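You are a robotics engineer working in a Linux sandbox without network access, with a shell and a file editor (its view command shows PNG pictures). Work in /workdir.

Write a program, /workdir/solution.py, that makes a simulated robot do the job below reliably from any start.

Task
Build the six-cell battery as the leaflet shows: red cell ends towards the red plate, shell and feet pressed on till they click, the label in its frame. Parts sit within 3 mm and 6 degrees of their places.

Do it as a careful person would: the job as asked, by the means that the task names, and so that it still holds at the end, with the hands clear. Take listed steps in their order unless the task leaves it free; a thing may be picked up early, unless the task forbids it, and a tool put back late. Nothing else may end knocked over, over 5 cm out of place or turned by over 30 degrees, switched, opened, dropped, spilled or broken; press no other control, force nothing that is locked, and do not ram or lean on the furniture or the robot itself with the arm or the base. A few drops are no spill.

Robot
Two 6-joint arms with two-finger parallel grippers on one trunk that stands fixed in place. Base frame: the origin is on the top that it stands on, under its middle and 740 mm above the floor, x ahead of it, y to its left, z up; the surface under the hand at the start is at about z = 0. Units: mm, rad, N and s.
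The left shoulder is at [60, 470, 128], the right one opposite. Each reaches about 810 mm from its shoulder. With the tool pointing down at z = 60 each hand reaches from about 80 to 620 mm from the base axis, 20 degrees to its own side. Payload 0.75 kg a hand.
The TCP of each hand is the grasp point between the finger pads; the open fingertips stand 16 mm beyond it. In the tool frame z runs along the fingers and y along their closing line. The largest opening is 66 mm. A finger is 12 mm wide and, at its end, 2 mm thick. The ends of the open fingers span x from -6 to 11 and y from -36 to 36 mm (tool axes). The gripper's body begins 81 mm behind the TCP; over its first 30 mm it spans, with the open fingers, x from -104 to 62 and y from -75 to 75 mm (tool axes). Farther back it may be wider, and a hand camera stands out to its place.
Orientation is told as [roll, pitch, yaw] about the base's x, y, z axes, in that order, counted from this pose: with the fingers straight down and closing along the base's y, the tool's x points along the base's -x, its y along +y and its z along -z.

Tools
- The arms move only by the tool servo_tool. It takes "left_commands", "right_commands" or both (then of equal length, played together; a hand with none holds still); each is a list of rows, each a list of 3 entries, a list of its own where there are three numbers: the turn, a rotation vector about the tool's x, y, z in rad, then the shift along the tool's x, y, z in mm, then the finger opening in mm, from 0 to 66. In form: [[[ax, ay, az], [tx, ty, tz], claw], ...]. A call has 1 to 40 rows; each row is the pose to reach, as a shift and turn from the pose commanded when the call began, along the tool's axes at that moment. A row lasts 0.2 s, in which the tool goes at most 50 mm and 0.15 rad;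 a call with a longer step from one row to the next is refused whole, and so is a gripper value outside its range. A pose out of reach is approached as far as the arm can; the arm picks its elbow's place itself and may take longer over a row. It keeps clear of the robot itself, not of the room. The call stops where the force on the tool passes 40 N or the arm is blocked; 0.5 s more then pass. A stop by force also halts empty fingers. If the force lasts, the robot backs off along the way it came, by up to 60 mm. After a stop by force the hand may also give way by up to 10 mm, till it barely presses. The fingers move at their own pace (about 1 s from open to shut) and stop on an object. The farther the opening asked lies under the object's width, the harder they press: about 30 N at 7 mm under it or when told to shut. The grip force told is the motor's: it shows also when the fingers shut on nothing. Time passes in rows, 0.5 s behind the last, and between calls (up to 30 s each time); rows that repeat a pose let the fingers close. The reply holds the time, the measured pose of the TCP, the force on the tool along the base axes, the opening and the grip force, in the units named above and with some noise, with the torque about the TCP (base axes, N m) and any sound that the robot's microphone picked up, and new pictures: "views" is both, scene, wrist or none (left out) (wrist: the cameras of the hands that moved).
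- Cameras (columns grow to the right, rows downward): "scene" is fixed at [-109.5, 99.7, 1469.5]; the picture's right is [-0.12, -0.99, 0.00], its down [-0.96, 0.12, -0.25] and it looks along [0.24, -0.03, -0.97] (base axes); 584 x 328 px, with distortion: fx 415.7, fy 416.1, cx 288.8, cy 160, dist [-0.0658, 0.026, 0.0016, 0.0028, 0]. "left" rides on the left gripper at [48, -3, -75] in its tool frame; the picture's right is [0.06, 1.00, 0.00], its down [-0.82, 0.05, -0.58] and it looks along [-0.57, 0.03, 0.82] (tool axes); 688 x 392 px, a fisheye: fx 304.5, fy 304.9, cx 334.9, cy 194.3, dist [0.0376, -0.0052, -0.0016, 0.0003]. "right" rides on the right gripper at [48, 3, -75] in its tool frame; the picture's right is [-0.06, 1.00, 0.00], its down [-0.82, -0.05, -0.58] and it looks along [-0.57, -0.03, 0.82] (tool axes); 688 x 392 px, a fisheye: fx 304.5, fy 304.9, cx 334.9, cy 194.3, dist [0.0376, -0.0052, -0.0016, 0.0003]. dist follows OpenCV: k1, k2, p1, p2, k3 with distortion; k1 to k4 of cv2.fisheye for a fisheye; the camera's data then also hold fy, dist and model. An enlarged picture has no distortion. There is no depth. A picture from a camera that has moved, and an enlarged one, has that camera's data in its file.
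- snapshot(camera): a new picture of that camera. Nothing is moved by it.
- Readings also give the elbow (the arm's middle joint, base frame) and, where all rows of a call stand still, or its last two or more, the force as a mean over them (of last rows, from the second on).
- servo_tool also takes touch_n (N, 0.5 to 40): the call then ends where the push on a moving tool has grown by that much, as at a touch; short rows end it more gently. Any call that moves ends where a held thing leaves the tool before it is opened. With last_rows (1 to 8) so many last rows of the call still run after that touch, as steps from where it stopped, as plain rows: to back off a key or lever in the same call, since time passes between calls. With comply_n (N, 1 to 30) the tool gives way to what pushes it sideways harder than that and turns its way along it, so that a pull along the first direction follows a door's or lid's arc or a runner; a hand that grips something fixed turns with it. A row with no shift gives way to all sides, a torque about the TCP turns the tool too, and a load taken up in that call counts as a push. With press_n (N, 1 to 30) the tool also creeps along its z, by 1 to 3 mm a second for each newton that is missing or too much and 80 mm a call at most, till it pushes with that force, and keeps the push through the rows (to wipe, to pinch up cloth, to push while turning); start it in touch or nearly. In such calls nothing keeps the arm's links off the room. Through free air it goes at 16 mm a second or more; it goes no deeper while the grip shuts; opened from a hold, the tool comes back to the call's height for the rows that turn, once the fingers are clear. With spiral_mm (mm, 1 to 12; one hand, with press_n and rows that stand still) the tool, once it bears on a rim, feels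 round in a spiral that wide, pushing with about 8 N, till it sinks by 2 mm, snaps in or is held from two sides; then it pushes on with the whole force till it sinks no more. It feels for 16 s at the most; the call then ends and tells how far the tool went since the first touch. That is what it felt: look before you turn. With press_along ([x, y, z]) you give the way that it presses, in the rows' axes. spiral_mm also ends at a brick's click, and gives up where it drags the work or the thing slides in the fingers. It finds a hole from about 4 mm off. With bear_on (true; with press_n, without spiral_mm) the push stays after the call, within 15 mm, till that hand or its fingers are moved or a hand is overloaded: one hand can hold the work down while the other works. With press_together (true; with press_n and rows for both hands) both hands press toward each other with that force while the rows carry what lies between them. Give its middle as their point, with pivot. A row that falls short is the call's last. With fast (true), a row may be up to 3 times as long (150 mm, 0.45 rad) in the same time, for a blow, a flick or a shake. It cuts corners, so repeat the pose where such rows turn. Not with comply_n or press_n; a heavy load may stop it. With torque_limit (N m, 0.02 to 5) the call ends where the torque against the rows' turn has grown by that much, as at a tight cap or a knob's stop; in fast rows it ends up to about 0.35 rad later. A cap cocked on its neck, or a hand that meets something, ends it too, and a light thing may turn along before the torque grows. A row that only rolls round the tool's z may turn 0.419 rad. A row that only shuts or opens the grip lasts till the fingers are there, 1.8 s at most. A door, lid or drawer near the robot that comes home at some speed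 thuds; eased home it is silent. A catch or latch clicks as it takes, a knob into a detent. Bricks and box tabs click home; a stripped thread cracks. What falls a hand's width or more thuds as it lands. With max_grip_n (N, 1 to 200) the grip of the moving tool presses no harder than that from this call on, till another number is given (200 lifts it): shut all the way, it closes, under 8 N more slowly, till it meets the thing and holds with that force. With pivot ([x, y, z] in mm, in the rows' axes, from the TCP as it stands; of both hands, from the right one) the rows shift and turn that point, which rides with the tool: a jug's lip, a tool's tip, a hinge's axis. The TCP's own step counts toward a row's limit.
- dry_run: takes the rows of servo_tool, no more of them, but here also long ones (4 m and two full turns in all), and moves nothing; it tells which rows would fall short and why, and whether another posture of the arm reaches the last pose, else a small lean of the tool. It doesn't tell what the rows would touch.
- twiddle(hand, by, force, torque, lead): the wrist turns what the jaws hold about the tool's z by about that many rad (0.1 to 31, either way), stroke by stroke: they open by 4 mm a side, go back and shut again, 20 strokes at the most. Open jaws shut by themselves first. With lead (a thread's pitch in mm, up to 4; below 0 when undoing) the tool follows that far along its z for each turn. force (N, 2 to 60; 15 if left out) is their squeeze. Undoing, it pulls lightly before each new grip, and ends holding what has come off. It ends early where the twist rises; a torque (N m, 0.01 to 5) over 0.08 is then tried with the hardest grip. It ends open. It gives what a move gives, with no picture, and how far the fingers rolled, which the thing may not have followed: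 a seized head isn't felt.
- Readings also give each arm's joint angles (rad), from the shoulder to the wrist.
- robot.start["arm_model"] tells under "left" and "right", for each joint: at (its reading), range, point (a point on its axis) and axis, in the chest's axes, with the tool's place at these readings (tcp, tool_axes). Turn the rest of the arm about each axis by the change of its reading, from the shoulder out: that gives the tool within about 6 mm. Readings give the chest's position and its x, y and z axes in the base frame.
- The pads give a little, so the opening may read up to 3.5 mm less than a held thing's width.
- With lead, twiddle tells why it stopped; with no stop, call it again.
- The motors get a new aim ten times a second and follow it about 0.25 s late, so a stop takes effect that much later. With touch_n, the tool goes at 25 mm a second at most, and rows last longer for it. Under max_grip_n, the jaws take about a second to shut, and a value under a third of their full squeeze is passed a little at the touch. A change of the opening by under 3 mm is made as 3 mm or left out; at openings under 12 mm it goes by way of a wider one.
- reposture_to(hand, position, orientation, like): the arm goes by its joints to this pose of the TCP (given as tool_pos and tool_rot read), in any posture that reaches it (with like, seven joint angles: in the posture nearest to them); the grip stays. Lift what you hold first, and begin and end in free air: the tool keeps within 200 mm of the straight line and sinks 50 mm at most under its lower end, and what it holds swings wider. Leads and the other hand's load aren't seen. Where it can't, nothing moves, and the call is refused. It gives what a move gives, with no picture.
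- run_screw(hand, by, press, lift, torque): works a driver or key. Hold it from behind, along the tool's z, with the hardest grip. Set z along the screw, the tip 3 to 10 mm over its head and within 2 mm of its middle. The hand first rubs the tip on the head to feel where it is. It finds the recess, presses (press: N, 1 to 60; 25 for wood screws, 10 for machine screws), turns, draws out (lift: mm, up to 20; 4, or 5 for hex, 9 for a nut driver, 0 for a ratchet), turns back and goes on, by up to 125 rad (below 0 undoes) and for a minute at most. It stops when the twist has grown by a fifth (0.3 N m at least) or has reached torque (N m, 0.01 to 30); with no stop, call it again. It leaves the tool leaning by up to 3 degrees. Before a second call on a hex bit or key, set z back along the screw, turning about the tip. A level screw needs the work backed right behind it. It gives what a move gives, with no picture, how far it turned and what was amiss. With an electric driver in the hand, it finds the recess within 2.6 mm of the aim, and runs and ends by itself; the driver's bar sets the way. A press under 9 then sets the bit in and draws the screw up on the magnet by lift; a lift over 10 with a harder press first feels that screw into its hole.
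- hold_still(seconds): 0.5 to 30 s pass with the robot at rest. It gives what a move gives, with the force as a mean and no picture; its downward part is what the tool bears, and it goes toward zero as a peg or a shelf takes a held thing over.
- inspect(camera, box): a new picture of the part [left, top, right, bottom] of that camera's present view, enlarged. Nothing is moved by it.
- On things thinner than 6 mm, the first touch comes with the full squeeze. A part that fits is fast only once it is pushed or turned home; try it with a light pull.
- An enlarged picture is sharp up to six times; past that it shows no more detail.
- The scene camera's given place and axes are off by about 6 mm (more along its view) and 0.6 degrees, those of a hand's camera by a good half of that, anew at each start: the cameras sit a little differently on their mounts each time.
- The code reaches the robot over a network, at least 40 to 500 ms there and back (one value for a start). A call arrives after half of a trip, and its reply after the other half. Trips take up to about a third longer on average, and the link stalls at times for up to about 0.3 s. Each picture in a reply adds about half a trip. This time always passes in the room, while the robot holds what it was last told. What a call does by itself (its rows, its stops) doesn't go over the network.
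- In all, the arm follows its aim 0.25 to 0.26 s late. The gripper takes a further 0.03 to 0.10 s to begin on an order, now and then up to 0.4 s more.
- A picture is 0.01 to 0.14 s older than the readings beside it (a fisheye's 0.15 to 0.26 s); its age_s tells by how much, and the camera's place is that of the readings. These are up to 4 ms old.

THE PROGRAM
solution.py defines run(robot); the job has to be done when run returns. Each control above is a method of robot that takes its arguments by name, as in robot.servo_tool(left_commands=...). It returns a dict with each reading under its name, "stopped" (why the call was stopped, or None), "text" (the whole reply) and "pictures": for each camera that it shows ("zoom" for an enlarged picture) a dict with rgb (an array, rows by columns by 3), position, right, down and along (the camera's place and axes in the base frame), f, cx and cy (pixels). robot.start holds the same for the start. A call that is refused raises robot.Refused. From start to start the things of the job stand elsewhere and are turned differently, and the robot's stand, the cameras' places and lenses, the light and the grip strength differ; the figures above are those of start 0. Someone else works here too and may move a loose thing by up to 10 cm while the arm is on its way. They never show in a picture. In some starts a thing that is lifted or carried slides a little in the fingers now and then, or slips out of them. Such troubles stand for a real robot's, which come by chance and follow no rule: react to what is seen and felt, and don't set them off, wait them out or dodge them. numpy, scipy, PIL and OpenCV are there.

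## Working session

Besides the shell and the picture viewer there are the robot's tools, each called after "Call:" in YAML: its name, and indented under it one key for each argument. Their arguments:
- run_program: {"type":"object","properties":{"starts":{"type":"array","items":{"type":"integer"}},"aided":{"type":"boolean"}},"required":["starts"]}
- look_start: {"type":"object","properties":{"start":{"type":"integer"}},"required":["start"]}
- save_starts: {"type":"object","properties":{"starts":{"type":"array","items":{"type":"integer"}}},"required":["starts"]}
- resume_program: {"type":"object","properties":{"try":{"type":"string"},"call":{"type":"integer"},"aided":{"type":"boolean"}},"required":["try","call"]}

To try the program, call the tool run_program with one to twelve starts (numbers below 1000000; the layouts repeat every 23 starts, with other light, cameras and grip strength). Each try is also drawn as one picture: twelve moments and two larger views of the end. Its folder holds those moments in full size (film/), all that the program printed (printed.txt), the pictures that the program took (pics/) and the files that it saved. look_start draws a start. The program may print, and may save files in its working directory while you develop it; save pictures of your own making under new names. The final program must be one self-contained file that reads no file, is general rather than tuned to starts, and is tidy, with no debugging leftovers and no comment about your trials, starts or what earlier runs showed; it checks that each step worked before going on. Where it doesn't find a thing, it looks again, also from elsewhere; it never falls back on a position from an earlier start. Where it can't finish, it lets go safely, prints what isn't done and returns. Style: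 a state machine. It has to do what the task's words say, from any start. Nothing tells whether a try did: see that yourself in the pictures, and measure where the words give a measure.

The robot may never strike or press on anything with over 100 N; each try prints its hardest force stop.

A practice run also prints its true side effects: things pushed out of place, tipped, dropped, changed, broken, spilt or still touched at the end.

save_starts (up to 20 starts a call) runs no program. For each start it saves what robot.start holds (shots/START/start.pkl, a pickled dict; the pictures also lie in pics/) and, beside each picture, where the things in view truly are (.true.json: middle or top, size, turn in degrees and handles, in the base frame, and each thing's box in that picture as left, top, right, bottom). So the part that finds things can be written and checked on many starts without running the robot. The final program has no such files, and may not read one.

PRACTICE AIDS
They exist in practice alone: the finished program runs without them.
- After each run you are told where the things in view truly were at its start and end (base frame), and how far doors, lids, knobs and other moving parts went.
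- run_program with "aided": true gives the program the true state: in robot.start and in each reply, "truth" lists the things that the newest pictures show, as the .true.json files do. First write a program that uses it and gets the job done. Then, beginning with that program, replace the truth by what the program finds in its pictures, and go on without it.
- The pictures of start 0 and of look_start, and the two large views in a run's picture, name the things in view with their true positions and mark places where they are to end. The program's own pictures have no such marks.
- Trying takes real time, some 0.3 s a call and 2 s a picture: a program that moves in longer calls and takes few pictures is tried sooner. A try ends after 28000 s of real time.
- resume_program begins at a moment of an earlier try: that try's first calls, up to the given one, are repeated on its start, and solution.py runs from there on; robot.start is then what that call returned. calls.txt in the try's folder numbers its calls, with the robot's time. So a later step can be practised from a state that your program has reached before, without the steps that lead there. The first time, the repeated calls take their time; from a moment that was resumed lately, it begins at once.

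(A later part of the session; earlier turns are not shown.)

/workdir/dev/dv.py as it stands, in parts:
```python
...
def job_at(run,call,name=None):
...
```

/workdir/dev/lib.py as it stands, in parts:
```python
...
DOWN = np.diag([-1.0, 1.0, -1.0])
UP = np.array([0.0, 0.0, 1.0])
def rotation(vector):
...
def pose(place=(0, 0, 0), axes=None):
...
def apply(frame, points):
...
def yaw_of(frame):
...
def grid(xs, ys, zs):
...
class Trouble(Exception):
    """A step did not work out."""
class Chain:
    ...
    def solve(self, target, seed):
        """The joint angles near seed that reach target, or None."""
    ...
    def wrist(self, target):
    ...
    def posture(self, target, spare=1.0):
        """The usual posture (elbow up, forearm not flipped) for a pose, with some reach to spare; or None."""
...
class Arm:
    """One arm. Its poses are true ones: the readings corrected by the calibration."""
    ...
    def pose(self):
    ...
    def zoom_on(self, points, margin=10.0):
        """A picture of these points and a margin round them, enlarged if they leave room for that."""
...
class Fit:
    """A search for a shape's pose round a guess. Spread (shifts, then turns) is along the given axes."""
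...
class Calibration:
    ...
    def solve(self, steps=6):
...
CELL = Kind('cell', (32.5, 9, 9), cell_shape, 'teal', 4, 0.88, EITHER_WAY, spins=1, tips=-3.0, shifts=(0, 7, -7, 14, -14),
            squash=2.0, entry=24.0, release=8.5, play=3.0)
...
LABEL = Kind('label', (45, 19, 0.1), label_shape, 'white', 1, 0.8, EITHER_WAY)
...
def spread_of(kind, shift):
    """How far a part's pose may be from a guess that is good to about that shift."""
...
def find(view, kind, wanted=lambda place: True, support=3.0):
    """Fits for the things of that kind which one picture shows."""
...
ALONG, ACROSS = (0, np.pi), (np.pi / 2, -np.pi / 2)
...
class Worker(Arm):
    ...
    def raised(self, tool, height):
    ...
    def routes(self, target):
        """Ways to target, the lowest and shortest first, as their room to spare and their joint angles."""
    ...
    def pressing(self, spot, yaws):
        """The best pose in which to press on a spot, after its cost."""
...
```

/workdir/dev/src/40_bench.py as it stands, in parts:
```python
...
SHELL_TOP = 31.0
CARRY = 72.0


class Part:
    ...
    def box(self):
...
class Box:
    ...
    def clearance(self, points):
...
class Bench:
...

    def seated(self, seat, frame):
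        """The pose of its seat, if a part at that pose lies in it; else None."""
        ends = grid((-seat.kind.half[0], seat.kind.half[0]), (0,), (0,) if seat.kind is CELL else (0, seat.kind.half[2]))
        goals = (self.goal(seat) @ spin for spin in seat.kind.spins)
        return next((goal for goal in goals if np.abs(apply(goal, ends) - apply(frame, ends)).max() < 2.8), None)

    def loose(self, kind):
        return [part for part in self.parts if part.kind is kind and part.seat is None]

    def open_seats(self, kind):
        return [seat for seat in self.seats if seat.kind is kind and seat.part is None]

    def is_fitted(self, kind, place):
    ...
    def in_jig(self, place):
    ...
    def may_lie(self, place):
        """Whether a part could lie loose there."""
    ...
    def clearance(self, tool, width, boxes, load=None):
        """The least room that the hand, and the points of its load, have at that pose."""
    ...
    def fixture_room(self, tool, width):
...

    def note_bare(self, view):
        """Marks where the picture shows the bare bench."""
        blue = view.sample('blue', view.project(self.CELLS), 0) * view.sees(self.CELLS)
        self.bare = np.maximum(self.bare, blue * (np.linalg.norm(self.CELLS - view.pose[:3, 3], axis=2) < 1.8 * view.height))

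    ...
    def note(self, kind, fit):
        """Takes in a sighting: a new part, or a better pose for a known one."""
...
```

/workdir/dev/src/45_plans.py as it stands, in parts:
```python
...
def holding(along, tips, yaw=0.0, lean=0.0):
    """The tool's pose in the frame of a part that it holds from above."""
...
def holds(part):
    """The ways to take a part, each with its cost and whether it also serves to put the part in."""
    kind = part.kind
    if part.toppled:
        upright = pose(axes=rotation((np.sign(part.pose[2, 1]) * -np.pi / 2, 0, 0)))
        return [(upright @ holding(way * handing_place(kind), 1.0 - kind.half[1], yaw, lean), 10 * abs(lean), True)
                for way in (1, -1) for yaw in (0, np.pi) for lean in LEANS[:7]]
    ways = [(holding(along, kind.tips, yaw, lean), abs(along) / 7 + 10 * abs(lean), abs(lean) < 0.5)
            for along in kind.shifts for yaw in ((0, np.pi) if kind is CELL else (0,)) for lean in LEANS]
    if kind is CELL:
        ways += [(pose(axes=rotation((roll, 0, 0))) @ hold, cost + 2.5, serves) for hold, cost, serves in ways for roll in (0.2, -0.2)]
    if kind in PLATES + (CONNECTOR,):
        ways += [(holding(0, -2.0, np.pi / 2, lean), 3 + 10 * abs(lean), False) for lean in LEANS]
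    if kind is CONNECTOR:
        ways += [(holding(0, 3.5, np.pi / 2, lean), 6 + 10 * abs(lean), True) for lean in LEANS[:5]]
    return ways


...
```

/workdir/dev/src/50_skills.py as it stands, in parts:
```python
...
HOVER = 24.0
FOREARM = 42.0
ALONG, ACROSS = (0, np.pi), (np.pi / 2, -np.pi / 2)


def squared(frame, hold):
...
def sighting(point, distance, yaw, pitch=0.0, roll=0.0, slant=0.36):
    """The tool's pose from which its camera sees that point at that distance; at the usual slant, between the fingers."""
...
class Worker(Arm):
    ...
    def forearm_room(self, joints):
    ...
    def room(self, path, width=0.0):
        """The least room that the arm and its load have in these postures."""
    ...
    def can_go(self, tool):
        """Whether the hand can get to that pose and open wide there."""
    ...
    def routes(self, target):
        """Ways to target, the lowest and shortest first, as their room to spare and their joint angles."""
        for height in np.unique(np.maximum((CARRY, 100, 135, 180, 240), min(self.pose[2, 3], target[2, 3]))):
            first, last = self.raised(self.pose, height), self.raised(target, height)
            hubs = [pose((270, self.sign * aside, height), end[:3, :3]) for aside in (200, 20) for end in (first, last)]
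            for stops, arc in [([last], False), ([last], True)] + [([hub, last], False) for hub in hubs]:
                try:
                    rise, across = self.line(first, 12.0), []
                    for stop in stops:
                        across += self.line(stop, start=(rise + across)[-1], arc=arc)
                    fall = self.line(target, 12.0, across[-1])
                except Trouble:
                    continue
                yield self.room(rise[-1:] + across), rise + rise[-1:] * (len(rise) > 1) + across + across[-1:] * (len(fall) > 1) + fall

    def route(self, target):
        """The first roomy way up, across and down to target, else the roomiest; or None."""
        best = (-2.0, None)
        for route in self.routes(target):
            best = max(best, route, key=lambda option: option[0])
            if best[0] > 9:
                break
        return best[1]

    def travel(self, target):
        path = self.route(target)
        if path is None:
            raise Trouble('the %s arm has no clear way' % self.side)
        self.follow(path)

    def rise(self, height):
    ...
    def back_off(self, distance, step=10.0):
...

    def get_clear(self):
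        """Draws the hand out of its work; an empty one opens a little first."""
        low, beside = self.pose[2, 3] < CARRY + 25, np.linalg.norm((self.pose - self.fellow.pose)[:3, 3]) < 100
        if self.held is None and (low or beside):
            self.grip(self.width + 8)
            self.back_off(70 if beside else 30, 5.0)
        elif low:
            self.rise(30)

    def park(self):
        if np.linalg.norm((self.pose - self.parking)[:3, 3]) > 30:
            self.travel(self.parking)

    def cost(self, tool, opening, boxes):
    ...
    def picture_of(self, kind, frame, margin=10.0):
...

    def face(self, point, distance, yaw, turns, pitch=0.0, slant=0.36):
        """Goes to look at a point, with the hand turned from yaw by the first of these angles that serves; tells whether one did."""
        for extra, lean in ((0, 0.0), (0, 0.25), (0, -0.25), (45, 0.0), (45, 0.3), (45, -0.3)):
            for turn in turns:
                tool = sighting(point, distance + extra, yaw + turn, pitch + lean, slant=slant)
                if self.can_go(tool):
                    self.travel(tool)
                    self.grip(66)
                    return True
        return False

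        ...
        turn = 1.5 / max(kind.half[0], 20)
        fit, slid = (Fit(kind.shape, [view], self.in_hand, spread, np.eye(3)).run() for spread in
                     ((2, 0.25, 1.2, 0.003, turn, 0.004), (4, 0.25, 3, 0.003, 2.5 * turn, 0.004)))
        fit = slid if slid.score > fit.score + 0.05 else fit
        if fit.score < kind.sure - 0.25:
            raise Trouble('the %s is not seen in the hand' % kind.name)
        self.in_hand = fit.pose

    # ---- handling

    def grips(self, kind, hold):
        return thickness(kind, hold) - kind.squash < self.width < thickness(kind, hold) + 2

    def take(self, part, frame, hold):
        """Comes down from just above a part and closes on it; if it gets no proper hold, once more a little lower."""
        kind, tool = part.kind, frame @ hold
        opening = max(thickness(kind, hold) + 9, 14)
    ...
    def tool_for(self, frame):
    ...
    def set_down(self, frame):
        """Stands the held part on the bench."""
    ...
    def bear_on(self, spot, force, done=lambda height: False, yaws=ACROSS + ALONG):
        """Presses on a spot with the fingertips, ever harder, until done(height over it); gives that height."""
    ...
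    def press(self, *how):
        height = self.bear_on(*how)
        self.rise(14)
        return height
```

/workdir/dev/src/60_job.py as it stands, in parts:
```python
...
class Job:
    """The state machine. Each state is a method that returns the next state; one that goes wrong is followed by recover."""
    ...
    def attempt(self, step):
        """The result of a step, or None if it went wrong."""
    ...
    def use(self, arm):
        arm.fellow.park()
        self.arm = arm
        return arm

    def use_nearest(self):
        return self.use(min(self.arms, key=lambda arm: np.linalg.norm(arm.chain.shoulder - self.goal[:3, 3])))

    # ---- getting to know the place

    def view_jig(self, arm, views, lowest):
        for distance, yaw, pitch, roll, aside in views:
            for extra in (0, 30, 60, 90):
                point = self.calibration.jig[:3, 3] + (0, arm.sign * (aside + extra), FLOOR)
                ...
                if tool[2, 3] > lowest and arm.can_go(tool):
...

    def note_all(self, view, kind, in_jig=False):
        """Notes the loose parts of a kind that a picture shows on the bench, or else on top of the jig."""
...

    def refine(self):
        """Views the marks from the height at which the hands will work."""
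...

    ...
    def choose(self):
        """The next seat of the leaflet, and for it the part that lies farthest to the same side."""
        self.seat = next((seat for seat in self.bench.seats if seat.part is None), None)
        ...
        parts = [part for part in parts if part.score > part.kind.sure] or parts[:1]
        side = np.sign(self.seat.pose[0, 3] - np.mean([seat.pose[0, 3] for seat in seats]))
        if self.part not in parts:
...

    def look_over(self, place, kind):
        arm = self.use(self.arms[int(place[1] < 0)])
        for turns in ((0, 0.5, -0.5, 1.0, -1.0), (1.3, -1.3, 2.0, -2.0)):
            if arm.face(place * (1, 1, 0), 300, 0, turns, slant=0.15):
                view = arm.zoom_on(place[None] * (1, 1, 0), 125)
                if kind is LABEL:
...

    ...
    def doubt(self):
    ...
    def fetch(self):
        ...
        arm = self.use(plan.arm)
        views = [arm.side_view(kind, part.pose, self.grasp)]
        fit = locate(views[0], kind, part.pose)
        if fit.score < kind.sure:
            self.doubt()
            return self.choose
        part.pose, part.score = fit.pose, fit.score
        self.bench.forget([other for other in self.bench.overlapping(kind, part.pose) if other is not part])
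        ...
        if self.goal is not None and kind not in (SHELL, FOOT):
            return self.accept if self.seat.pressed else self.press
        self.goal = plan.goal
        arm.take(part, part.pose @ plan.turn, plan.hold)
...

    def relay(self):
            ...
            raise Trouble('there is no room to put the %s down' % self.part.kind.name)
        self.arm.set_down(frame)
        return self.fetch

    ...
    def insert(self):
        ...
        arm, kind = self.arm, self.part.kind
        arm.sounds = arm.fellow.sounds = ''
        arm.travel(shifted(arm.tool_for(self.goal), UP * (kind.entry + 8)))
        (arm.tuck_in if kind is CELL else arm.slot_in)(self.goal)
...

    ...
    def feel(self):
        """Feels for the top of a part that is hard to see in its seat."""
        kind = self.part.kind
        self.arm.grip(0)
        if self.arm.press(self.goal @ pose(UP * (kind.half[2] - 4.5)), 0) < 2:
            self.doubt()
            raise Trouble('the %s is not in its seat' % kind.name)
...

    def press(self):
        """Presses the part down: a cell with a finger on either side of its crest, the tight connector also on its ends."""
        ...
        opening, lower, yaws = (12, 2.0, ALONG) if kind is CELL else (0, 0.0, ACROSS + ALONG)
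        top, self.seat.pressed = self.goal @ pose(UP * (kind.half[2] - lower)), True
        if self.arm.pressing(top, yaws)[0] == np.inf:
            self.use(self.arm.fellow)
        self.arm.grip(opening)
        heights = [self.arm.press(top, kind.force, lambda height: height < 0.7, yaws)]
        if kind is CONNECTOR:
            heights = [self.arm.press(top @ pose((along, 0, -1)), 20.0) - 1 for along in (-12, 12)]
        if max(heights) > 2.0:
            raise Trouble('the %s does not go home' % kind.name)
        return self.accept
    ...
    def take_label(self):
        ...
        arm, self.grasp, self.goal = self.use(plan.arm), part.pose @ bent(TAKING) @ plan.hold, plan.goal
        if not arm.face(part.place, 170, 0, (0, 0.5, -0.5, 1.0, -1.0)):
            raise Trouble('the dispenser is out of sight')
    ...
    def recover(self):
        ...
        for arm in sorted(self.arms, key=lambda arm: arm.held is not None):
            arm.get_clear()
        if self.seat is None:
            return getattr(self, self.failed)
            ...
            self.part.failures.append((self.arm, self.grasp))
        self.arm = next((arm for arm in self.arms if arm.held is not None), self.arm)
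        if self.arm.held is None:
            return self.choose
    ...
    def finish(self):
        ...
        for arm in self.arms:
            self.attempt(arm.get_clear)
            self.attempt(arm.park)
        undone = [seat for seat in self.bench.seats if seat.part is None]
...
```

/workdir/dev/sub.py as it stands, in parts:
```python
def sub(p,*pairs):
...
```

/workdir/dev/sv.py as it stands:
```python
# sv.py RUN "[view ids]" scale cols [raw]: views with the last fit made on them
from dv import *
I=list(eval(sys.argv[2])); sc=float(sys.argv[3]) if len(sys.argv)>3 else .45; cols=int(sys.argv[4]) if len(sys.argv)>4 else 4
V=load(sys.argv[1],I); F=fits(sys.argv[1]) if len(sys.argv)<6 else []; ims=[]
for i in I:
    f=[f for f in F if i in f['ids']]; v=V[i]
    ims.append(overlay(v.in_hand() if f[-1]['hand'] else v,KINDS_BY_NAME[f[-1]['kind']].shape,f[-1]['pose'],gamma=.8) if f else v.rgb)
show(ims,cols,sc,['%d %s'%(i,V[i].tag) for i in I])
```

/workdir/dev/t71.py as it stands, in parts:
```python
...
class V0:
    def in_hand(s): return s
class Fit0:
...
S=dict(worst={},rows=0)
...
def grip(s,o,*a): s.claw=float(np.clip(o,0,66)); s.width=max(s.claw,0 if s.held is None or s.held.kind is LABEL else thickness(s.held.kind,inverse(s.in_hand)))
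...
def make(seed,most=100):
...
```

```bash
cd /workdir/dev; python3 sv.py 037_start40 "[75,76]" 0.6 2; ls ../runs/037_start40/film ../runs/037_start40/pics | tail -22; tail -5 ../runs/037_start40/log.txt | cut -c1-400; grep -h -A12 "fetch connector" ../runs/03[4-7]*/log.txt | grep -E "plan|grip . 0|Trouble" | cut -c1-110 | awk '/plan/{p=$0} /grip|Trouble/{print p, $0}' | cut -c1-150
```

```text
299_zoom.json
299_zoom.png
309_zoom.json
309_zoom.png
327_zoom.json
327_zoom.png
330_zoom.json
330_zoom.png
343_zoom.json
343_zoom.png
347_zoom.json
347_zoom.png
355_zoom.json
355_zoom.png
366_zoom.json
366_zoom.png
369_zoom.json
369_zoom.png
385_zoom.json
385_zoom.png
388_zoom.json
388_zoom.png
#409 t778 cpu61 recover connector [70. 22.2]
  !! Trouble('a pose is out of reach of the right arm') <- recover get_clear back_off move line
#410 t780 cpu61 recover connector [70. 22.2]
  !! Trouble('a pose is out of reach of the right arm') <- recover get_clear back_off move line
#411 t781 cpu61 finish connector [70. 22.2]
    plan right 0.0 at [149.3 -298.9 7.4] hold [0. 0. 2.5] lean 0.00 roll 0.00      grip r 0 -> 4.8
    plan right 6.3 at [459.8 -153.7 6.7] hold [0. 0. 3.5] lean 0.00 roll 0.00      grip r 0 -> 39.0
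    plan right 1.1 at [282.5 -201.4 14.1] hold [0. 0. 2.5] lean 0.00 roll 0.00      grip r 0 -> 4.8
    plan right 1.6 at [530.4 -159.5 7.9] hold [0. 0. 3.1] lean 0.15 roll 0.00      grip r 0 -> 4.8
    plan left 0.1 at [126.3 -60.2 7.8] hold [0. 0. 2.5] lean 0.00 roll 0.00      grip l 0 -> 4.8
    plan right 0.0 at [191.3 -162.1 8.8] hold [0. 0. 2.5] lean 0.00 roll 0.00      grip r 0 -> 4.8
    plan right 0.3 at [288.4 -313.9 13.2] hold [0. 0. 2.5] lean 0.00 roll 0.00      grip r 0 -> 5.0
    plan right 0.1 at [309. -152.5 8.7] hold [0. 0. 2.5] lean 0.00 roll 0.00      grip r 0 -> 5.0
    plan right 1.6 at [377.3 -34.6 8.8] hold [0. 0. 3.1] lean 0.15 roll 0.00      grip r 0 -> 4.9
    plan right 0.0 at [115.4 -289.8 8.4] hold [0. 0. 2.5] lean 0.00 roll 0.00      grip r 0 -> 4.8
    plan right 0.2 at [297.2 -421.9 13.2] hold [0. 0. 2.5] lean 0.00 roll 0.00      grip r 0 -> 4.8
    plan left 0.3 at [151.9 -35.5 11.9] hold [0. 0. 2.5] lean 0.00 roll 0.00      grip l 0 -> 4.8
    plan right 11.1 at [535.7 -107.6 7.8] hold [0. 0. 4.7] lean 0.30 roll 0.13      grip r 0 -> 0.0
    plan right 11.1 at [535.7 -107.6 7.8] hold [0. 0. 4.7] lean 0.30 roll 0.13    !! Trouble('the fingers missed the connector') <- fetch take
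    plan right 0.0 at [46.4 -273.2 6.7] hold [0. 0. 2.5] lean 0.00 roll 0.00      grip r 0 -> 4.9
    plan right 0.2 at [323.2 -297.4 14. ] hold [0. 0. 2.5] lean 0.00 roll 0.00      grip r 0 -> 4.9
    plan right 0.0 at [337.2 -413.7 14. ] hold [0. 0. 2.5] lean 0.00 roll 0.00      grip r 0 -> 4.9
    plan right 1.6 at [377.9 -35.4 9.7] hold [0. 0. 3.1] lean 0.15 roll 0.00      grip r 0 -> 4.8
```

View /workdir/pics/m.png

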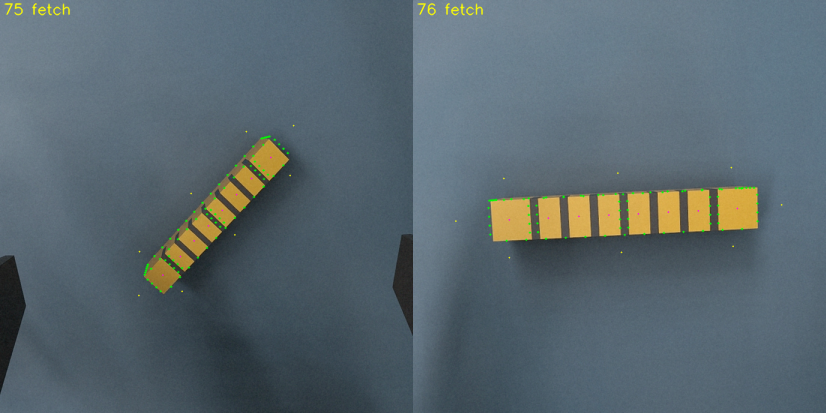

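View /workdir/runs/037_start40/film.png

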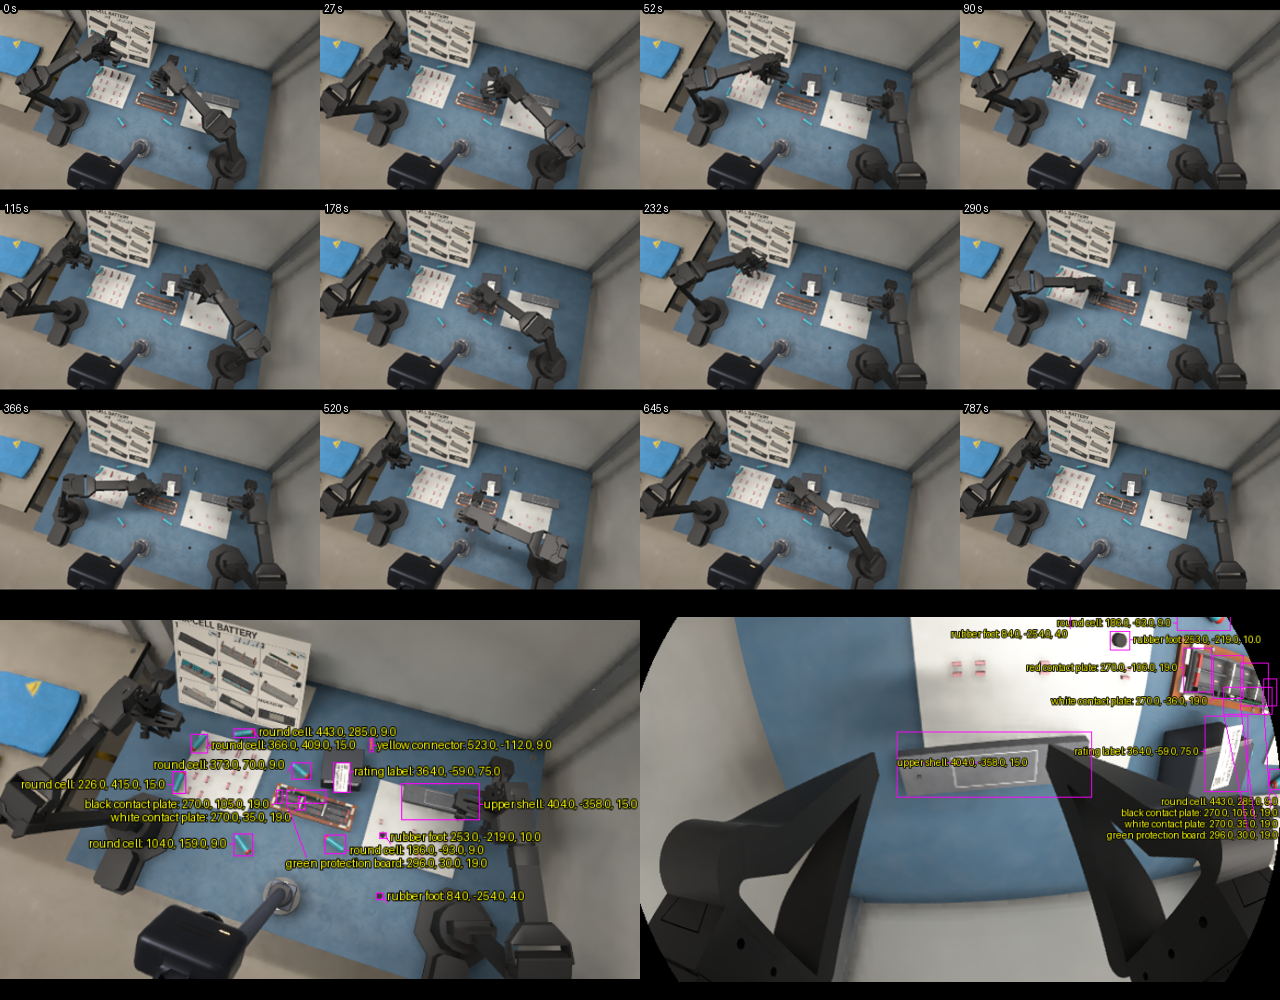

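```bash
cd /workdir/dev; ./build.sh >/dev/null; cat > t81.py <<'E'
from dv import *
for run,call,name,k in (('037_start40',354,'recover',1),('037_start47',180,'recover',0),('037_start47',184,'fetch',0)):
    j=job_at(run,call,name); a=j.arms[k]
    print(run,'joints',a.joints,'\nlimits',a.chain.limits.T,'\nwrist',np.linalg.norm(a.chain.wrist(a.pose)),'pose',a.pose[:3,3],a.pose[:3,2],a.width)
    for d in (0,10,30):
        t=a.pose@pose((0,0,-d)); print(' back',d,np.linalg.norm(a.chain.wrist(t)),a.chain.solve(t,a.joints),a.chain.posture(t,0))
    for h in (72,100,135,180,240):
        t=a.raised(a.pose,h); print(' up',h,np.linalg.norm(a.chain.wrist(t)),a.chain.solve(t,a.joints),a.chain.posture(t,0) is not None)
    print([round(r[0],1) for r in a.routes(a.parking)])
E
python3 t81.py
```

```text
037_start40 joints [0.5  1.   0.66 0.42 1.42 1.7 ] 
limits [[-3.05 -1.82  0.03 -3.05 -1.83 -3.05]
 [ 3.05  1.22  3.11  3.05  2.2   3.05]] 
wrist 589.6018879299462 pose [ 541.83 -118.11   30.54] [-0.17  0.37 -0.92] 49.0
 back 0 589.6018879299462 [0.5  1.   0.66 0.42 1.42 1.7 ] [0.5  1.   0.66 0.42 1.42 1.7 ]
 back 10 590.7106978440007 [0.49 0.99 0.65 0.42 1.45 1.7 ] [0.49 0.99 0.65 0.42 1.45 1.7 ]
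 back 30 593.4278499876167 [0.47 0.98 0.6  0.42 1.5  1.71] None
 up 72 586.0 [0.5  0.9  0.71 0.42 1.47 1.71] True
 up 100 586.0 [0.5  0.85 0.71 0.42 1.51 1.73] True
 up 135 586.0 [0.5  0.79 0.71 0.42 1.57 1.76] True
 up 180 586.0 [0.5  0.71 0.71 0.42 1.64 1.79] True
 up 240 586.0000000000001 [0.5  0.59 0.71 0.43 1.75 1.84] True
[np.float64(36.9), np.float64(36.9), np.float64(25.2), np.float64(15.5), np.float64(-23.8), np.float64(-24.3), np.float64(44.0), np.float64(44.0), np.float64(27.9), np.float64(22.6), np.float64(3.5), np.float64(0.7), np.float64(60.1), np.float64(60.1), np.float64(53.0), np.float64(50.1), np.float64(38.5), np.float64(35.6), np.float64(96.5), np.float64(96.5), np.float64(94.1), np.float64(92.4), np.float64(81.9), np.float64(80.6), np.float64(115.9), np.float64(115.9), np.float64(115.9), np.float64(115.9), np.float64(115.9), np.float64(115.9)]
037_start47 joints [ 1.52  0.81  1.17 -1.06  1.33  1.93] 
limits [[-3.05 -1.82  0.03 -3.05 -1.83 -3.05]
 [ 3.05  1.22  3.11  3.05  2.2   3.05]] 
wrist 535.6635072954317 pose [252.94 -67.44  63.7 ] [ 0.85 -0.01 -0.53] 19.9
 back 0 535.6635072954317 [ 1.52  0.81  1.17 -1.06  1.33  1.93] [ 1.52  0.81  1.17 -1.06  1.33  1.93]
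 back 10 535.668490986221 [ 1.54  0.8   1.17 -1.05  1.35  1.92] [ 1.54  0.8   1.17 -1.05  1.35  1.92]
 back 30 536.238203236471 [ 1.57  0.78  1.17 -1.04  1.38  1.92] [ 1.57  0.78  1.17 -1.04  1.38  1.92]
 up 72 536.3792436829717 [ 1.52  0.8   1.17 -1.05  1.34  1.91] True
 up 100 539.730078313461 [ 1.52  0.76  1.14 -1.04  1.37  1.85] True
 up 135 545.9128940721013 [ 1.52  0.72  1.1  -1.02  1.41  1.78] True
 up 180 557.0018196559841 [ 1.52  0.68  1.01 -1.01  1.48  1.67] True
 up 240 576.9383670271415 [ 1.52  0.68  0.82 -1.    1.58  1.5 ] True
[np.float64(-3.3), np.float64(-12.4), np.float64(-6.5), np.float64(-3.1), np.float64(-13.6), np.float64(-8.6), np.float64(-3.0), np.float64(-3.0), np.float64(-5.5), np.float64(-3.0), np.float64(-3.0), np.float64(-3.0), np.float64(-2.9), np.float64(-2.9), np.float64(-5.2), np.float64(-2.9), np.float64(-2.9), np.float64(-2.9), np.float64(-2.8), np.float64(-2.8), np.float64(-5.0), np.float64(-2.8), np.float64(-2.8), np.float64(-2.8), np.float64(-2.8), np.float64(-2.8), np.float64(-4.9), np.float64(-2.8), np.float64(-2.8), np.float64(-2.8)]
037_start47 joints [ 1.62  0.76  1.15 -1.02  1.45  1.91] 
limits [[-3.05 -1.82  0.03 -3.05 -1.83 -3.05]
 [ 3.05  1.22  3.11  3.05  2.2   3.05]] 
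wrist 538.5805967141338 pose [201.4  -66.29  99.59] [ 0.85 -0.01 -0.53] 35.9
 back 0 538.5805967141338 [ 1.62  0.76  1.15 -1.02  1.45  1.91] [ 1.62  0.76  1.15 -1.02  1.45  1.91]
 back 10 539.7435873481063 [ 1.63  0.75  1.14 -1.01  1.47  1.91] [ 1.63  0.75  1.14 -1.01  1.47  1.91]
 back 30 542.6152430003269 [ 1.66  0.74  1.12 -1.    1.51  1.9 ] [ 1.66  0.74  1.12 -1.    1.51  1.9 ]
 up 72 538.5805967141338 [ 1.62  0.76  1.15 -1.02  1.45  1.91] True
 up 100 538.6402239034304 [ 1.62  0.75  1.15 -1.02  1.45  1.91] True
 up 135 544.8427292034722 [ 1.62  0.71  1.1  -1.01  1.49  1.84] True
 up 180 555.9622258228869 [ 1.62  0.68  1.02 -1.    1.56  1.73] True
 up 240 575.9466345446768 [ 1.62  0.67  0.83 -1.    1.66  1.57] True
[np.float64(-47.2), np.float64(-47.2), np.float64(-47.2), np.float64(-47.2), np.float64(-47.2), np.float64(-47.2), np.float64(-47.2), np.float64(-47.2), np.float64(-47.2), np.float64(-47.2), np.float64(-47.2), np.float64(-47.2), np.float64(-46.7), np.float64(-46.7), np.float64(-46.7), np.float64(-46.7), np.float64(-46.7), np.float64(-46.7), np.float64(-46.1), np.float64(-46.1), np.float64(-46.1), np.float64(-46.1), np.float64(-46.1), np.float64(-46.1), np.float64(-46.0), np.float64(-46.0), np.float64(-46.0), np.float64(-46.0), np.float64(-46.0), np.float64(-46.0)]
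```

```bash
cd /workdir/dev; cp -r src src_v037; cat sub.py; cat > e1.py <<'E'
from sub import sub
sub('50_skills.py',
(("    def route(self, target):","    def travel("),'''    def route(self, target):
        """The first roomy way to target, else the roomiest; or None. Out of a tight spot, it may be as tight as that."""
        aloft = self.chain.posture(self.raised(self.pose, HEIGHTS[-1]), 0.0)
        best = (min(max(self.room([joints]) for joints in (self.joints, aloft) if joints is not None) - 1, -2.0), None)
        for route in self.routes(target):
            best = max(best, route, key=lambda option: option[0])
            if best[0] > 9:
                break
        return best[1]

'''),
('''"""Ways to target, the lowest and shortest first, as their room to spare and their joint angles."""
        for height in np.unique(np.maximum((CARRY, 100, 135, 180, 240), min(''','''"""Ways up, across and down to target, the lowest and shortest first, as their room to spare and their joint angles."""
        for height in np.unique(np.maximum(HEIGHTS, min('''),
("FOREARM = 42.0\n","FOREARM = 42.0\nHEIGHTS = (72, 100, 135, 180, 240)  # at which the hand travels\nSIDES = (0.8, -0.8, 0.45, -0.45, 1.4, -1.4, 0)  # turns of the hand for a view from the side\n"),
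(("    def get_clear(self):","    def park("),'''    def get_clear(self):
        """Draws the hand out of its work: an empty one opens a little and goes back, if there is room; else it goes up."""
        low, beside = self.pose[2, 3] < HEIGHTS[1], np.linalg.norm((self.pose - self.fellow.pose)[:3, 3]) < 100
        if self.held is None and (low or beside):
            self.grip(self.width + 8)
            distance = 70 if beside else 30
            back = self.chain.posture(self.pose @ pose((0, 0, -distance)), 0.0)
            if back is not None and self.room([back]) > min(self.room([self.joints]), 3) - 1:
                return self.back_off(distance, 5.0)
        if low:
            self.rise(30)

'''),
(("    def face(self","    # ---- handling"),'''    def face(self, points, distance, yaw, turns, slant=0.36):
        """Goes to look at some points, with the hand turned from yaw by the first of these angles that serves; tells whether one did."""
        tools = [sighting(points.mean(0), distance + extra, yaw + turn, lean, slant=slant)
                 for extra, lean in ((0, 0.0), (0, 0.25), (0, -0.25), (45, 0.0), (45, 0.3), (45, -0.3)) for turn in turns]
        for tool in sorted(tools, key=lambda tool: self.bench.hidden(points, (tool @ self.mount)[:3, 3])):
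            if self.can_go(tool):
                self.travel(tool)
                self.grip(66)
                return True
        return False

    def side_view(self, kind, frame, tool, attempt=0):
        """A picture of a part from beside the pose in which the tool is to work on it; each attempt prefers another side."""
        line = apply(frame, grid((-1, 0, 1), (0,), (0,)) * kind.half)
        if not self.face(line, max(110 + kind.half[0], 140), yaw_of(tool @ pose(axes=DOWN)), np.roll(SIDES, -attempt)):
            self.travel(self.raised(tool, 110))
            self.grip(66)
        return self.picture_of(kind, frame, 25.0)

    def measure_load(self):
        """Finds how the part lies in the fingers, and checks that the hand has room to make up for that."""
        kind, frame = self.held.kind, self.pose @ self.in_hand
        view = self.picture_of(kind, frame).in_hand()
        turn = 1.5 / max(kind.half[0], 20)
        fit, slid = (Fit(kind.shape, [view], self.in_hand, spread, np.eye(3)).run() for spread in
                     ((2, 0.25, 1.2, 0.003, turn, 0.004), (4, 0.25, 3, 0.003, 2.5 * turn, 0.004)))
        fit = slid if slid.score > fit.score + 0.05 and slid.lines > fit.lines - 0.03 else fit
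        if fit.score < kind.sure - 0.25:
            raise Trouble('the %s is not seen in the hand' % kind.name)
        self.in_hand = fit.pose
        joints = self.chain.posture(self.tool_for(frame), 0.0)
        if joints is None or min(self.forearm_room(joints), self.bench.fixture_room(self.tool_for(frame), self.width)) < -10:
            raise Trouble('the %s has slid too far in the fingers' % kind.name)

'''),
('''        height = self.bear_on(*how)
        self.rise(14)
        return height''','''        height = self.bear_on(*how)
        try:
            self.rise(14)
        except Trouble:  # a cell between the fingertips counts as held, and leaving it ends the move
            self.rise(14)
        return height'''))
sub('45_plans.py',("(holding(0, 3.5, np.pi / 2, lean), 6 + 10 * abs(lean), True)","(holding(0, 3.5, np.pi / 2, lean), 6 + 35 * abs(lean), True)"))
sub('40_bench.py',("CARRY = 72.0\n",""),
(("    def seated(","    def loose("),'''    def seated(self, seat, frame):
        """The pose of its seat, if a part at that pose lies in it or only waits to be pressed; else None."""
        kind = seat.kind
        ends = grid((-kind.half[0], kind.half[0]), (0,), (0,) if kind is CELL else (0, kind.half[2]))
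        for goal in (self.goal(seat) @ spin for spin in kind.spins):
            miss = apply(frame, ends) - apply(goal, ends)
            if np.abs(miss[:, :2]).max() < 2.8 and miss[:, 2].max() < 2.8 + (0 if seat.pressed else kind.release + kind.play):
                return goal
        return None

'''),
('''    def note_bare(self, view):''','''    def hidden(self, points, eye):
        """How many of these points the fixtures hide from the eye."""
        sights = np.linspace(points, eye, 40)[2:]
        return np.any([box.clearance(sights) + box.margin < 0 for box in self.fixtures.values()], (0, 1)).sum()

    def note_bare(self, view):'''))
sub('60_job.py',
(("    def note_all(","    def refine("),'''    def doubts(self, kind, place):
        """How often a part of that kind was sought there in vain."""
        return sum(other is kind and np.linalg.norm(where - place) < 15 for other, where in self.doubted)

    def note_all(self, view, kind, in_jig=False):
        """Notes the loose parts of a kind that a picture shows on the bench, or else on the jig and in its open seats."""
        def wanted(place):
            return self.bench.may_lie(place) and self.bench.in_jig(place) == in_jig and not self.bench.is_fitted(kind, place)
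        fits = find(view, kind, wanted, 22.0 if in_jig else 3.0)
        if in_jig:
            fits += [Fit(kind.shape, [view], self.bench.goal(seat), spread_of(kind, 2.0)).run() for seat in self.bench.open_seats(kind)]
        for fit in fits:
            place = fit.pose[:3, 3]
            if wanted(place) and fit.score > kind.sure + (0.1 if self.doubts(kind, place) else 0.0 if in_jig else -0.15):
                self.bench.note(kind, fit)

'''),
('''"""The next seat of the leaflet, and for it the part that lies farthest to the same side."""''','''"""The next seat of the leaflet, and for it a part that lies on the jig, else the one farthest to the same side."""'''),
('''        side = np.sign(self.seat.pose[0, 3]''','''        parts = [part for part in parts if self.bench.in_jig(part.place)] or parts
        side = np.sign(self.seat.pose[0, 3]'''),
('''        arm = self.use(self.arms[int(place[1] < 0)])
''','''        arm, spot = self.use(self.arms[int(place[1] < 0)]), place[None] * (1, 1, 0)
'''),
("arm.face(place * (1, 1, 0), 300, 0, turns, slant=0.15)","arm.face(spot, 300, 0, turns, slant=0.15)"),
("arm.zoom_on(place[None] * (1, 1, 0), 125)","arm.zoom_on(spot, 125)"),
("arm.face(part.place, 170,","arm.face(part.place[None], 170,"),
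("views = [arm.side_view(kind, part.pose, self.grasp)]","views = [arm.side_view(kind, part.pose, self.grasp, self.doubts(kind, part.place) + len(part.failures))]"),
("            return self.accept if self.seat.pressed else self.press\n","            return self.accept if self.seat.pressed else self.press if kind is CELL else self.feel\n"),
('''        self.arm.set_down(frame)
        return self.fetch''','''        self.arm.set_down(frame)
        return self.choose'''),
("        arm.sounds = arm.fellow.sounds = ''\n","        arm.sounds, arm.fellow.sounds, self.seat.pressed = '', '', False\n"),
("        top, self.seat.pressed = self.goal @ pose(UP * (kind.half[2] - lower)), True\n","        top = self.goal @ pose(UP * (kind.half[2] - lower))\n"),
("        if max(heights) > 2.0:\n","        self.seat.pressed = True\n        if max(heights) > 2.0:\n"),
("            arm.get_clear()\n        if self.seat is None:","            self.attempt(arm.get_clear)\n        if self.seat is None:"),
('''        self.arm = next((arm for arm in self.arms if arm.held is not None), self.arm)
''','''        if self.failed == 'insert' and self.missing is None:
            self.missing, self.dropped = self.goal[:3, 3], True
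        self.arm = next((arm for arm in self.arms if arm.held is not None), self.arm)
'''))
E
python3 e1.py; grep -n CARRY src/* *.py | grep -v "^lib" | head; cat t71.py
```

```text
def sub(p,*pairs):
    p='/workdir/dev/src/'+p; s=open(p).read()
    for a,b in pairs:
        if isinstance(a,tuple):
            assert s.count(a[0])==1,(p,a[0]); i=s.index(a[0]); j=s.index(a[1],i) if a[1] else len(s); s=s[:i]+b+s[j:]
        else:
            assert s.count(a)==1,(p,a,s.count(a)); s=s.replace(a,b)
    open(p,'w').write(s)
e1.py:15:        for height in np.unique(np.maximum((CARRY, 100, 135, 180, 240), min(''','''"""Ways up, across and down to target, the lowest and shortest first, as their room to spare and their joint angles."""
e1.py:75:sub('40_bench.py',("CARRY = 72.0\n",""),
t72.py:9:for h in np.unique(np.maximum((CARRY, 100, 135, 180, 240), min(a.pose[2, 3], T[2, 3]))): print(h,a.chain.posture(a.raised(a.pose,h),0))
# real state machine on a kinematic stand-in: t71.py first last [maxmove]
from t24 import *
import lib, io, contextlib, traceback
class V0:
    def in_hand(s): return s
class Fit0:
    def __init__(s,shape,views,guess,*a): s.pose=guess; s.score=1.2; s.lines=.7; s.colours=1.
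    def run(s,*a): return s
lib.Fit=Fit0; lib.locate=lambda v,k,g:Fit0(0,0,g); lib.rating=lambda shape,v,f:0 if shape is LABEL.shape else 1.2
S=dict(worst={},rows=0)
def follow(s,path,free=True):
    for j in path:
        T=s.chain.forward(j); pts=hand_points(T,s.width)
        for n,b in list(s.bench.fixtures.items())+[('wall',w) for w in s.bench.walls]+[('fellow',b) for b in hand_boxes(s.fellow.pose)]:
            c=b.clearance(pts).min()+b.margin*(n not in('trunk','left base','right base'))
            if c<0 and not (n=='overhang' and S['state']=='take_label') and not (n=='fellow' and S['state'] in('hand_over','lay_label')): k=(n,S['state']); S['worst'][k]=min(S['worst'].get(k,0),round(c))
    s.joints=path[-1].copy(); S['rows']+=len(path); s.sounds+='snap'*(S['state']=='click')
def grip(s,o,*a): s.claw=float(np.clip(o,0,66)); s.width=max(s.claw,0 if s.held is None or s.held.kind is LABEL else thickness(s.held.kind,inverse(s.in_hand)))
Arm.follow=follow; Arm.grip=grip; Arm.push=lambda s,*a:None; Worker.picture_of=lambda s,*a:V0(); Worker.grips=lambda s,*a:True
Arm.zoom_on=lambda s,*a:V0()
def search(J):
    for p in S['all']:
        if p not in J.bench.parts and p.kind is J.seat.kind: J.bench.parts.append(p)
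    J.missing=None; S['log'].append('search'); return J.choose
Job.search=search
def attempt(J,step):
    S['state']=step.__name__
    if step.__name__ in('relay','hand_over'): S['n'][step.__name__]=S['n'].get(step.__name__,0)+1
    try: return step()
    except Trouble as t:
        S['log'].append('%s %s@%d,%d: %s <%s'%(step.__name__,J.part.kind.name,*J.part.place[:2],t,'.'.join(f.name for f in traceback.extract_tb(t.__traceback__)[2:-1])))
Job.attempt=attempt
def make(seed,most=100):
    n=seed%23; J=world(n); B=J.bench; R=np.random.default_rng(seed)
    if len(B.loose(FOOT))<2: B.parts.append(Part(FOOT,flat_pose(40,-276,4,0),1.2))
    for a in J.arms:
        a.chain=a.model.corrected(R.normal(size=6)*[.015,.005,.01,.05,.03,.04],R.normal(size=3)*[3,3,1]); a.joints=a.chain.posture(a.parking); a.force=np.zeros(3)
    for p in B.parts:
        if p.kind in PLATES or p.kind is LABEL or seed<23: continue
        for k in range(30):
            r,a=most*np.sqrt(R.random()),R.random()*7; T=shifted(p.pose,(r*np.cos(a),r*np.sin(a),0)); T[:3,:3]=rotation((0,0,R.random()*7))@T[:3,:3]
            pts=apply(T,grid(np.linspace(-1,1,9),(-1,1),(0,))*p.kind.half)
            d=min(np.linalg.norm((T[:3,3]-a.chain.shoulder)[:2]) for a in J.arms)
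            if min(b.clearance(pts).min()+b.margin for b in B.boxes([p]))>18 and 145<d<610 and 25<T[0,3]<590 and np.linalg.norm(T[:2,3])>110 and B.top.clearance(pts).max()<-15: p.pose=T; break
    S.update(worst={},log=[],n={},all=list(B.parts),rows=0); return J
if __name__=='__main__':
  for seed in range(int(sys.argv[1]),int(sys.argv[2])):
    J=make(seed); t=time.time(); o=io.StringIO()
    with contextlib.redirect_stdout(o):
        try: J.run(J.choose)
        except Exception: print('CRASH',traceback.format_exc()[-400:])
    L=S['log']; U=list(dict.fromkeys(L))
    print(seed,'OK' if 'is built' in o.getvalue() else 'FAIL '+o.getvalue()[:300].split('\n')[0],S['n'],S['worst'] or '','%.0fs'%(time.time()-t),*['\n     %dx %s'%(L.count(u),u) for u in U[:5]],flush=True)
```

```bash
cd /workdir/dev; cat > e2.py <<'E'
from sub import sub
sub('60_job.py',
('''    # ---- getting to know the place
''','''    def use_to_press(self, spot, yaws=ACROSS + ALONG):
        return self.use(self.arm if self.arm.pressing(spot, yaws)[0] < np.inf else self.arm.fellow)

    # ---- getting to know the place
'''),
('''        if fit.score < kind.sure:
            self.doubt()
            return self.choose
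        part.pose, part.score''','''        if fit.score < kind.sure or self.bench.is_fitted(kind, fit.pose[:3, 3]):
            self.doubt()
            return self.choose
        part.pose, part.score'''),
('''        kind = self.part.kind
        self.arm.grip(0)
        if self.arm.press(self.goal @ pose(UP * (kind.half[2] - 4.5)), 0) < 2:''','''        kind = self.part.kind
        spot = self.goal @ pose(UP * (kind.half[2] - 4.5))
        self.use_to_press(spot).grip(0)
        if self.arm.press(spot, 0) < 2:'''),
('''        if self.arm.pressing(top, yaws)[0] == np.inf:
            self.use(self.arm.fellow)
        self.arm.grip(opening)
''','''        self.use_to_press(top, yaws).grip(opening)
'''))
E
python3 e2.py; ./build.sh; cat > t82.py <<'E'
# t71 with injected troubles: t82.py first last rate
from t71 import *
RATE=float(sys.argv[3]); Q=np.random.default_rng(int(sys.argv[1]))
f0=Arm.follow
def follow2(s,path,free=True):
    if Q.random()<RATE/10:
        k=Q.integers(len(path)); f0(s,path[:k+1]); raise Trouble('injected stop')
    f0(s,path)
Arm.follow=follow2
class Fit1(Fit0):
    def __init__(s,shape,views,guess,*a):
        Fit0.__init__(s,shape,views,guess)
        if Q.random()<RATE and S['state'] not in ('lay_label','smooth_label'): s.score=0.3
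        elif Q.random()<RATE and S['state'] in('insert','relay'): s.pose=guess@pose((Q.normal()*3,0,0),rotation((0,Q.normal()*.15,0)))
lib.Fit=Fit1; lib.locate=lambda v,k,g:Fit1(0,0,g)
def search2(J):
    for p in S['all']:
        if p not in J.bench.parts and p.kind is J.seat.kind:
            if p.pose[2,3]>30 and p.kind is not LABEL and not J.bench.seated(J.seat,p.pose): p.pose=S['home'][id(p)]
            J.bench.parts.append(p)
    J.missing=None; return J.choose
Job.search=search2
for seed in range(int(sys.argv[1]),int(sys.argv[2])):
    J=make(seed); t=time.time(); o=io.StringIO(); S['home']={id(p):p.pose.copy() for p in S['all']}
    with contextlib.redirect_stdout(o):
        try: J.run(J.choose)
        except Exception: print('CRASH',traceback.format_exc()[-600:])
    L=S['log']; U=list(dict.fromkeys(L)); ok='is built' in o.getvalue()
    print(seed,'OK' if ok else 'FAIL '+o.getvalue()[:700],len(L),S['n'],S['worst'] or '','%.0fs'%(time.time()-t),*['\n     %dx %s'%(L.count(u),u) for u in U if L.count(u)>2 or ('injected' not in u and 'not seen' not in u and 'not where' not in u)][:6],flush=True)
E
export OMP_NUM_THREADS=1; (python3 t71.py 0 12 > /tmp/a.txt 2>&1 &) ; python3 t71.py 12 23 > /tmp/b.txt 2>&1; sleep 30; cat /tmp/a.txt /tmp/b.txt
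```

```text
2256 solution.py
0 OK {'relay': 2}  25s
1 OK {'relay': 2}  35s
2 OK {'relay': 1}  27s
3 OK {'relay': 1}  29s
4 FAIL Not done: the label of step 7 {'relay': 1}  24s 
     20x bring_label label@413,6: the frame cannot be watched <approach
5 OK {'relay': 2}  40s
6 OK {'relay': 3, 'hand_over': 1} {('right base', 'fetch'): -1} 33s
7 FAIL Not done: the label of step 7 {'relay': 2, 'hand_over': 1}  36s 
     20x bring_label label@374,9: the frame cannot be watched <approach
8 OK {'relay': 1}  30s
9 OK {'relay': 3} {('right base', 'fetch'): -3, ('right base', 'relay'): 0} 35s
10 FAIL Not done: the label of step 7 {'relay': 1}  32s 
     20x bring_label label@363,0: the frame cannot be watched <approach
12 FAIL Not done: the label of step 7 {'relay': 1}  27s 
     20x bring_label label@410,-16: the frame cannot be watched <approach
13 FAIL Not done: the label of step 7 {}  23s 
     20x bring_label label@477,73: the frame cannot be watched <approach
14 OK {'relay': 2}  29s
15 OK {'relay': 1}  30s
16 FAIL Not done: the label of step 7 {'relay': 1}  24s 
     20x bring_label label@467,58: the frame cannot be watched <approach
17 OK {'relay': 2}  42s
18 OK {'relay': 2}  32s
19 OK {'relay': 2}  31s
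20 FAIL Not done: the label of step 7 {}  22s 
     20x bring_label label@433,64: the frame cannot be watched <approach
21 OK {'relay': 2} {('stand', 'fetch'): 0} 40s
22 OK {'relay': 2}  28s
```

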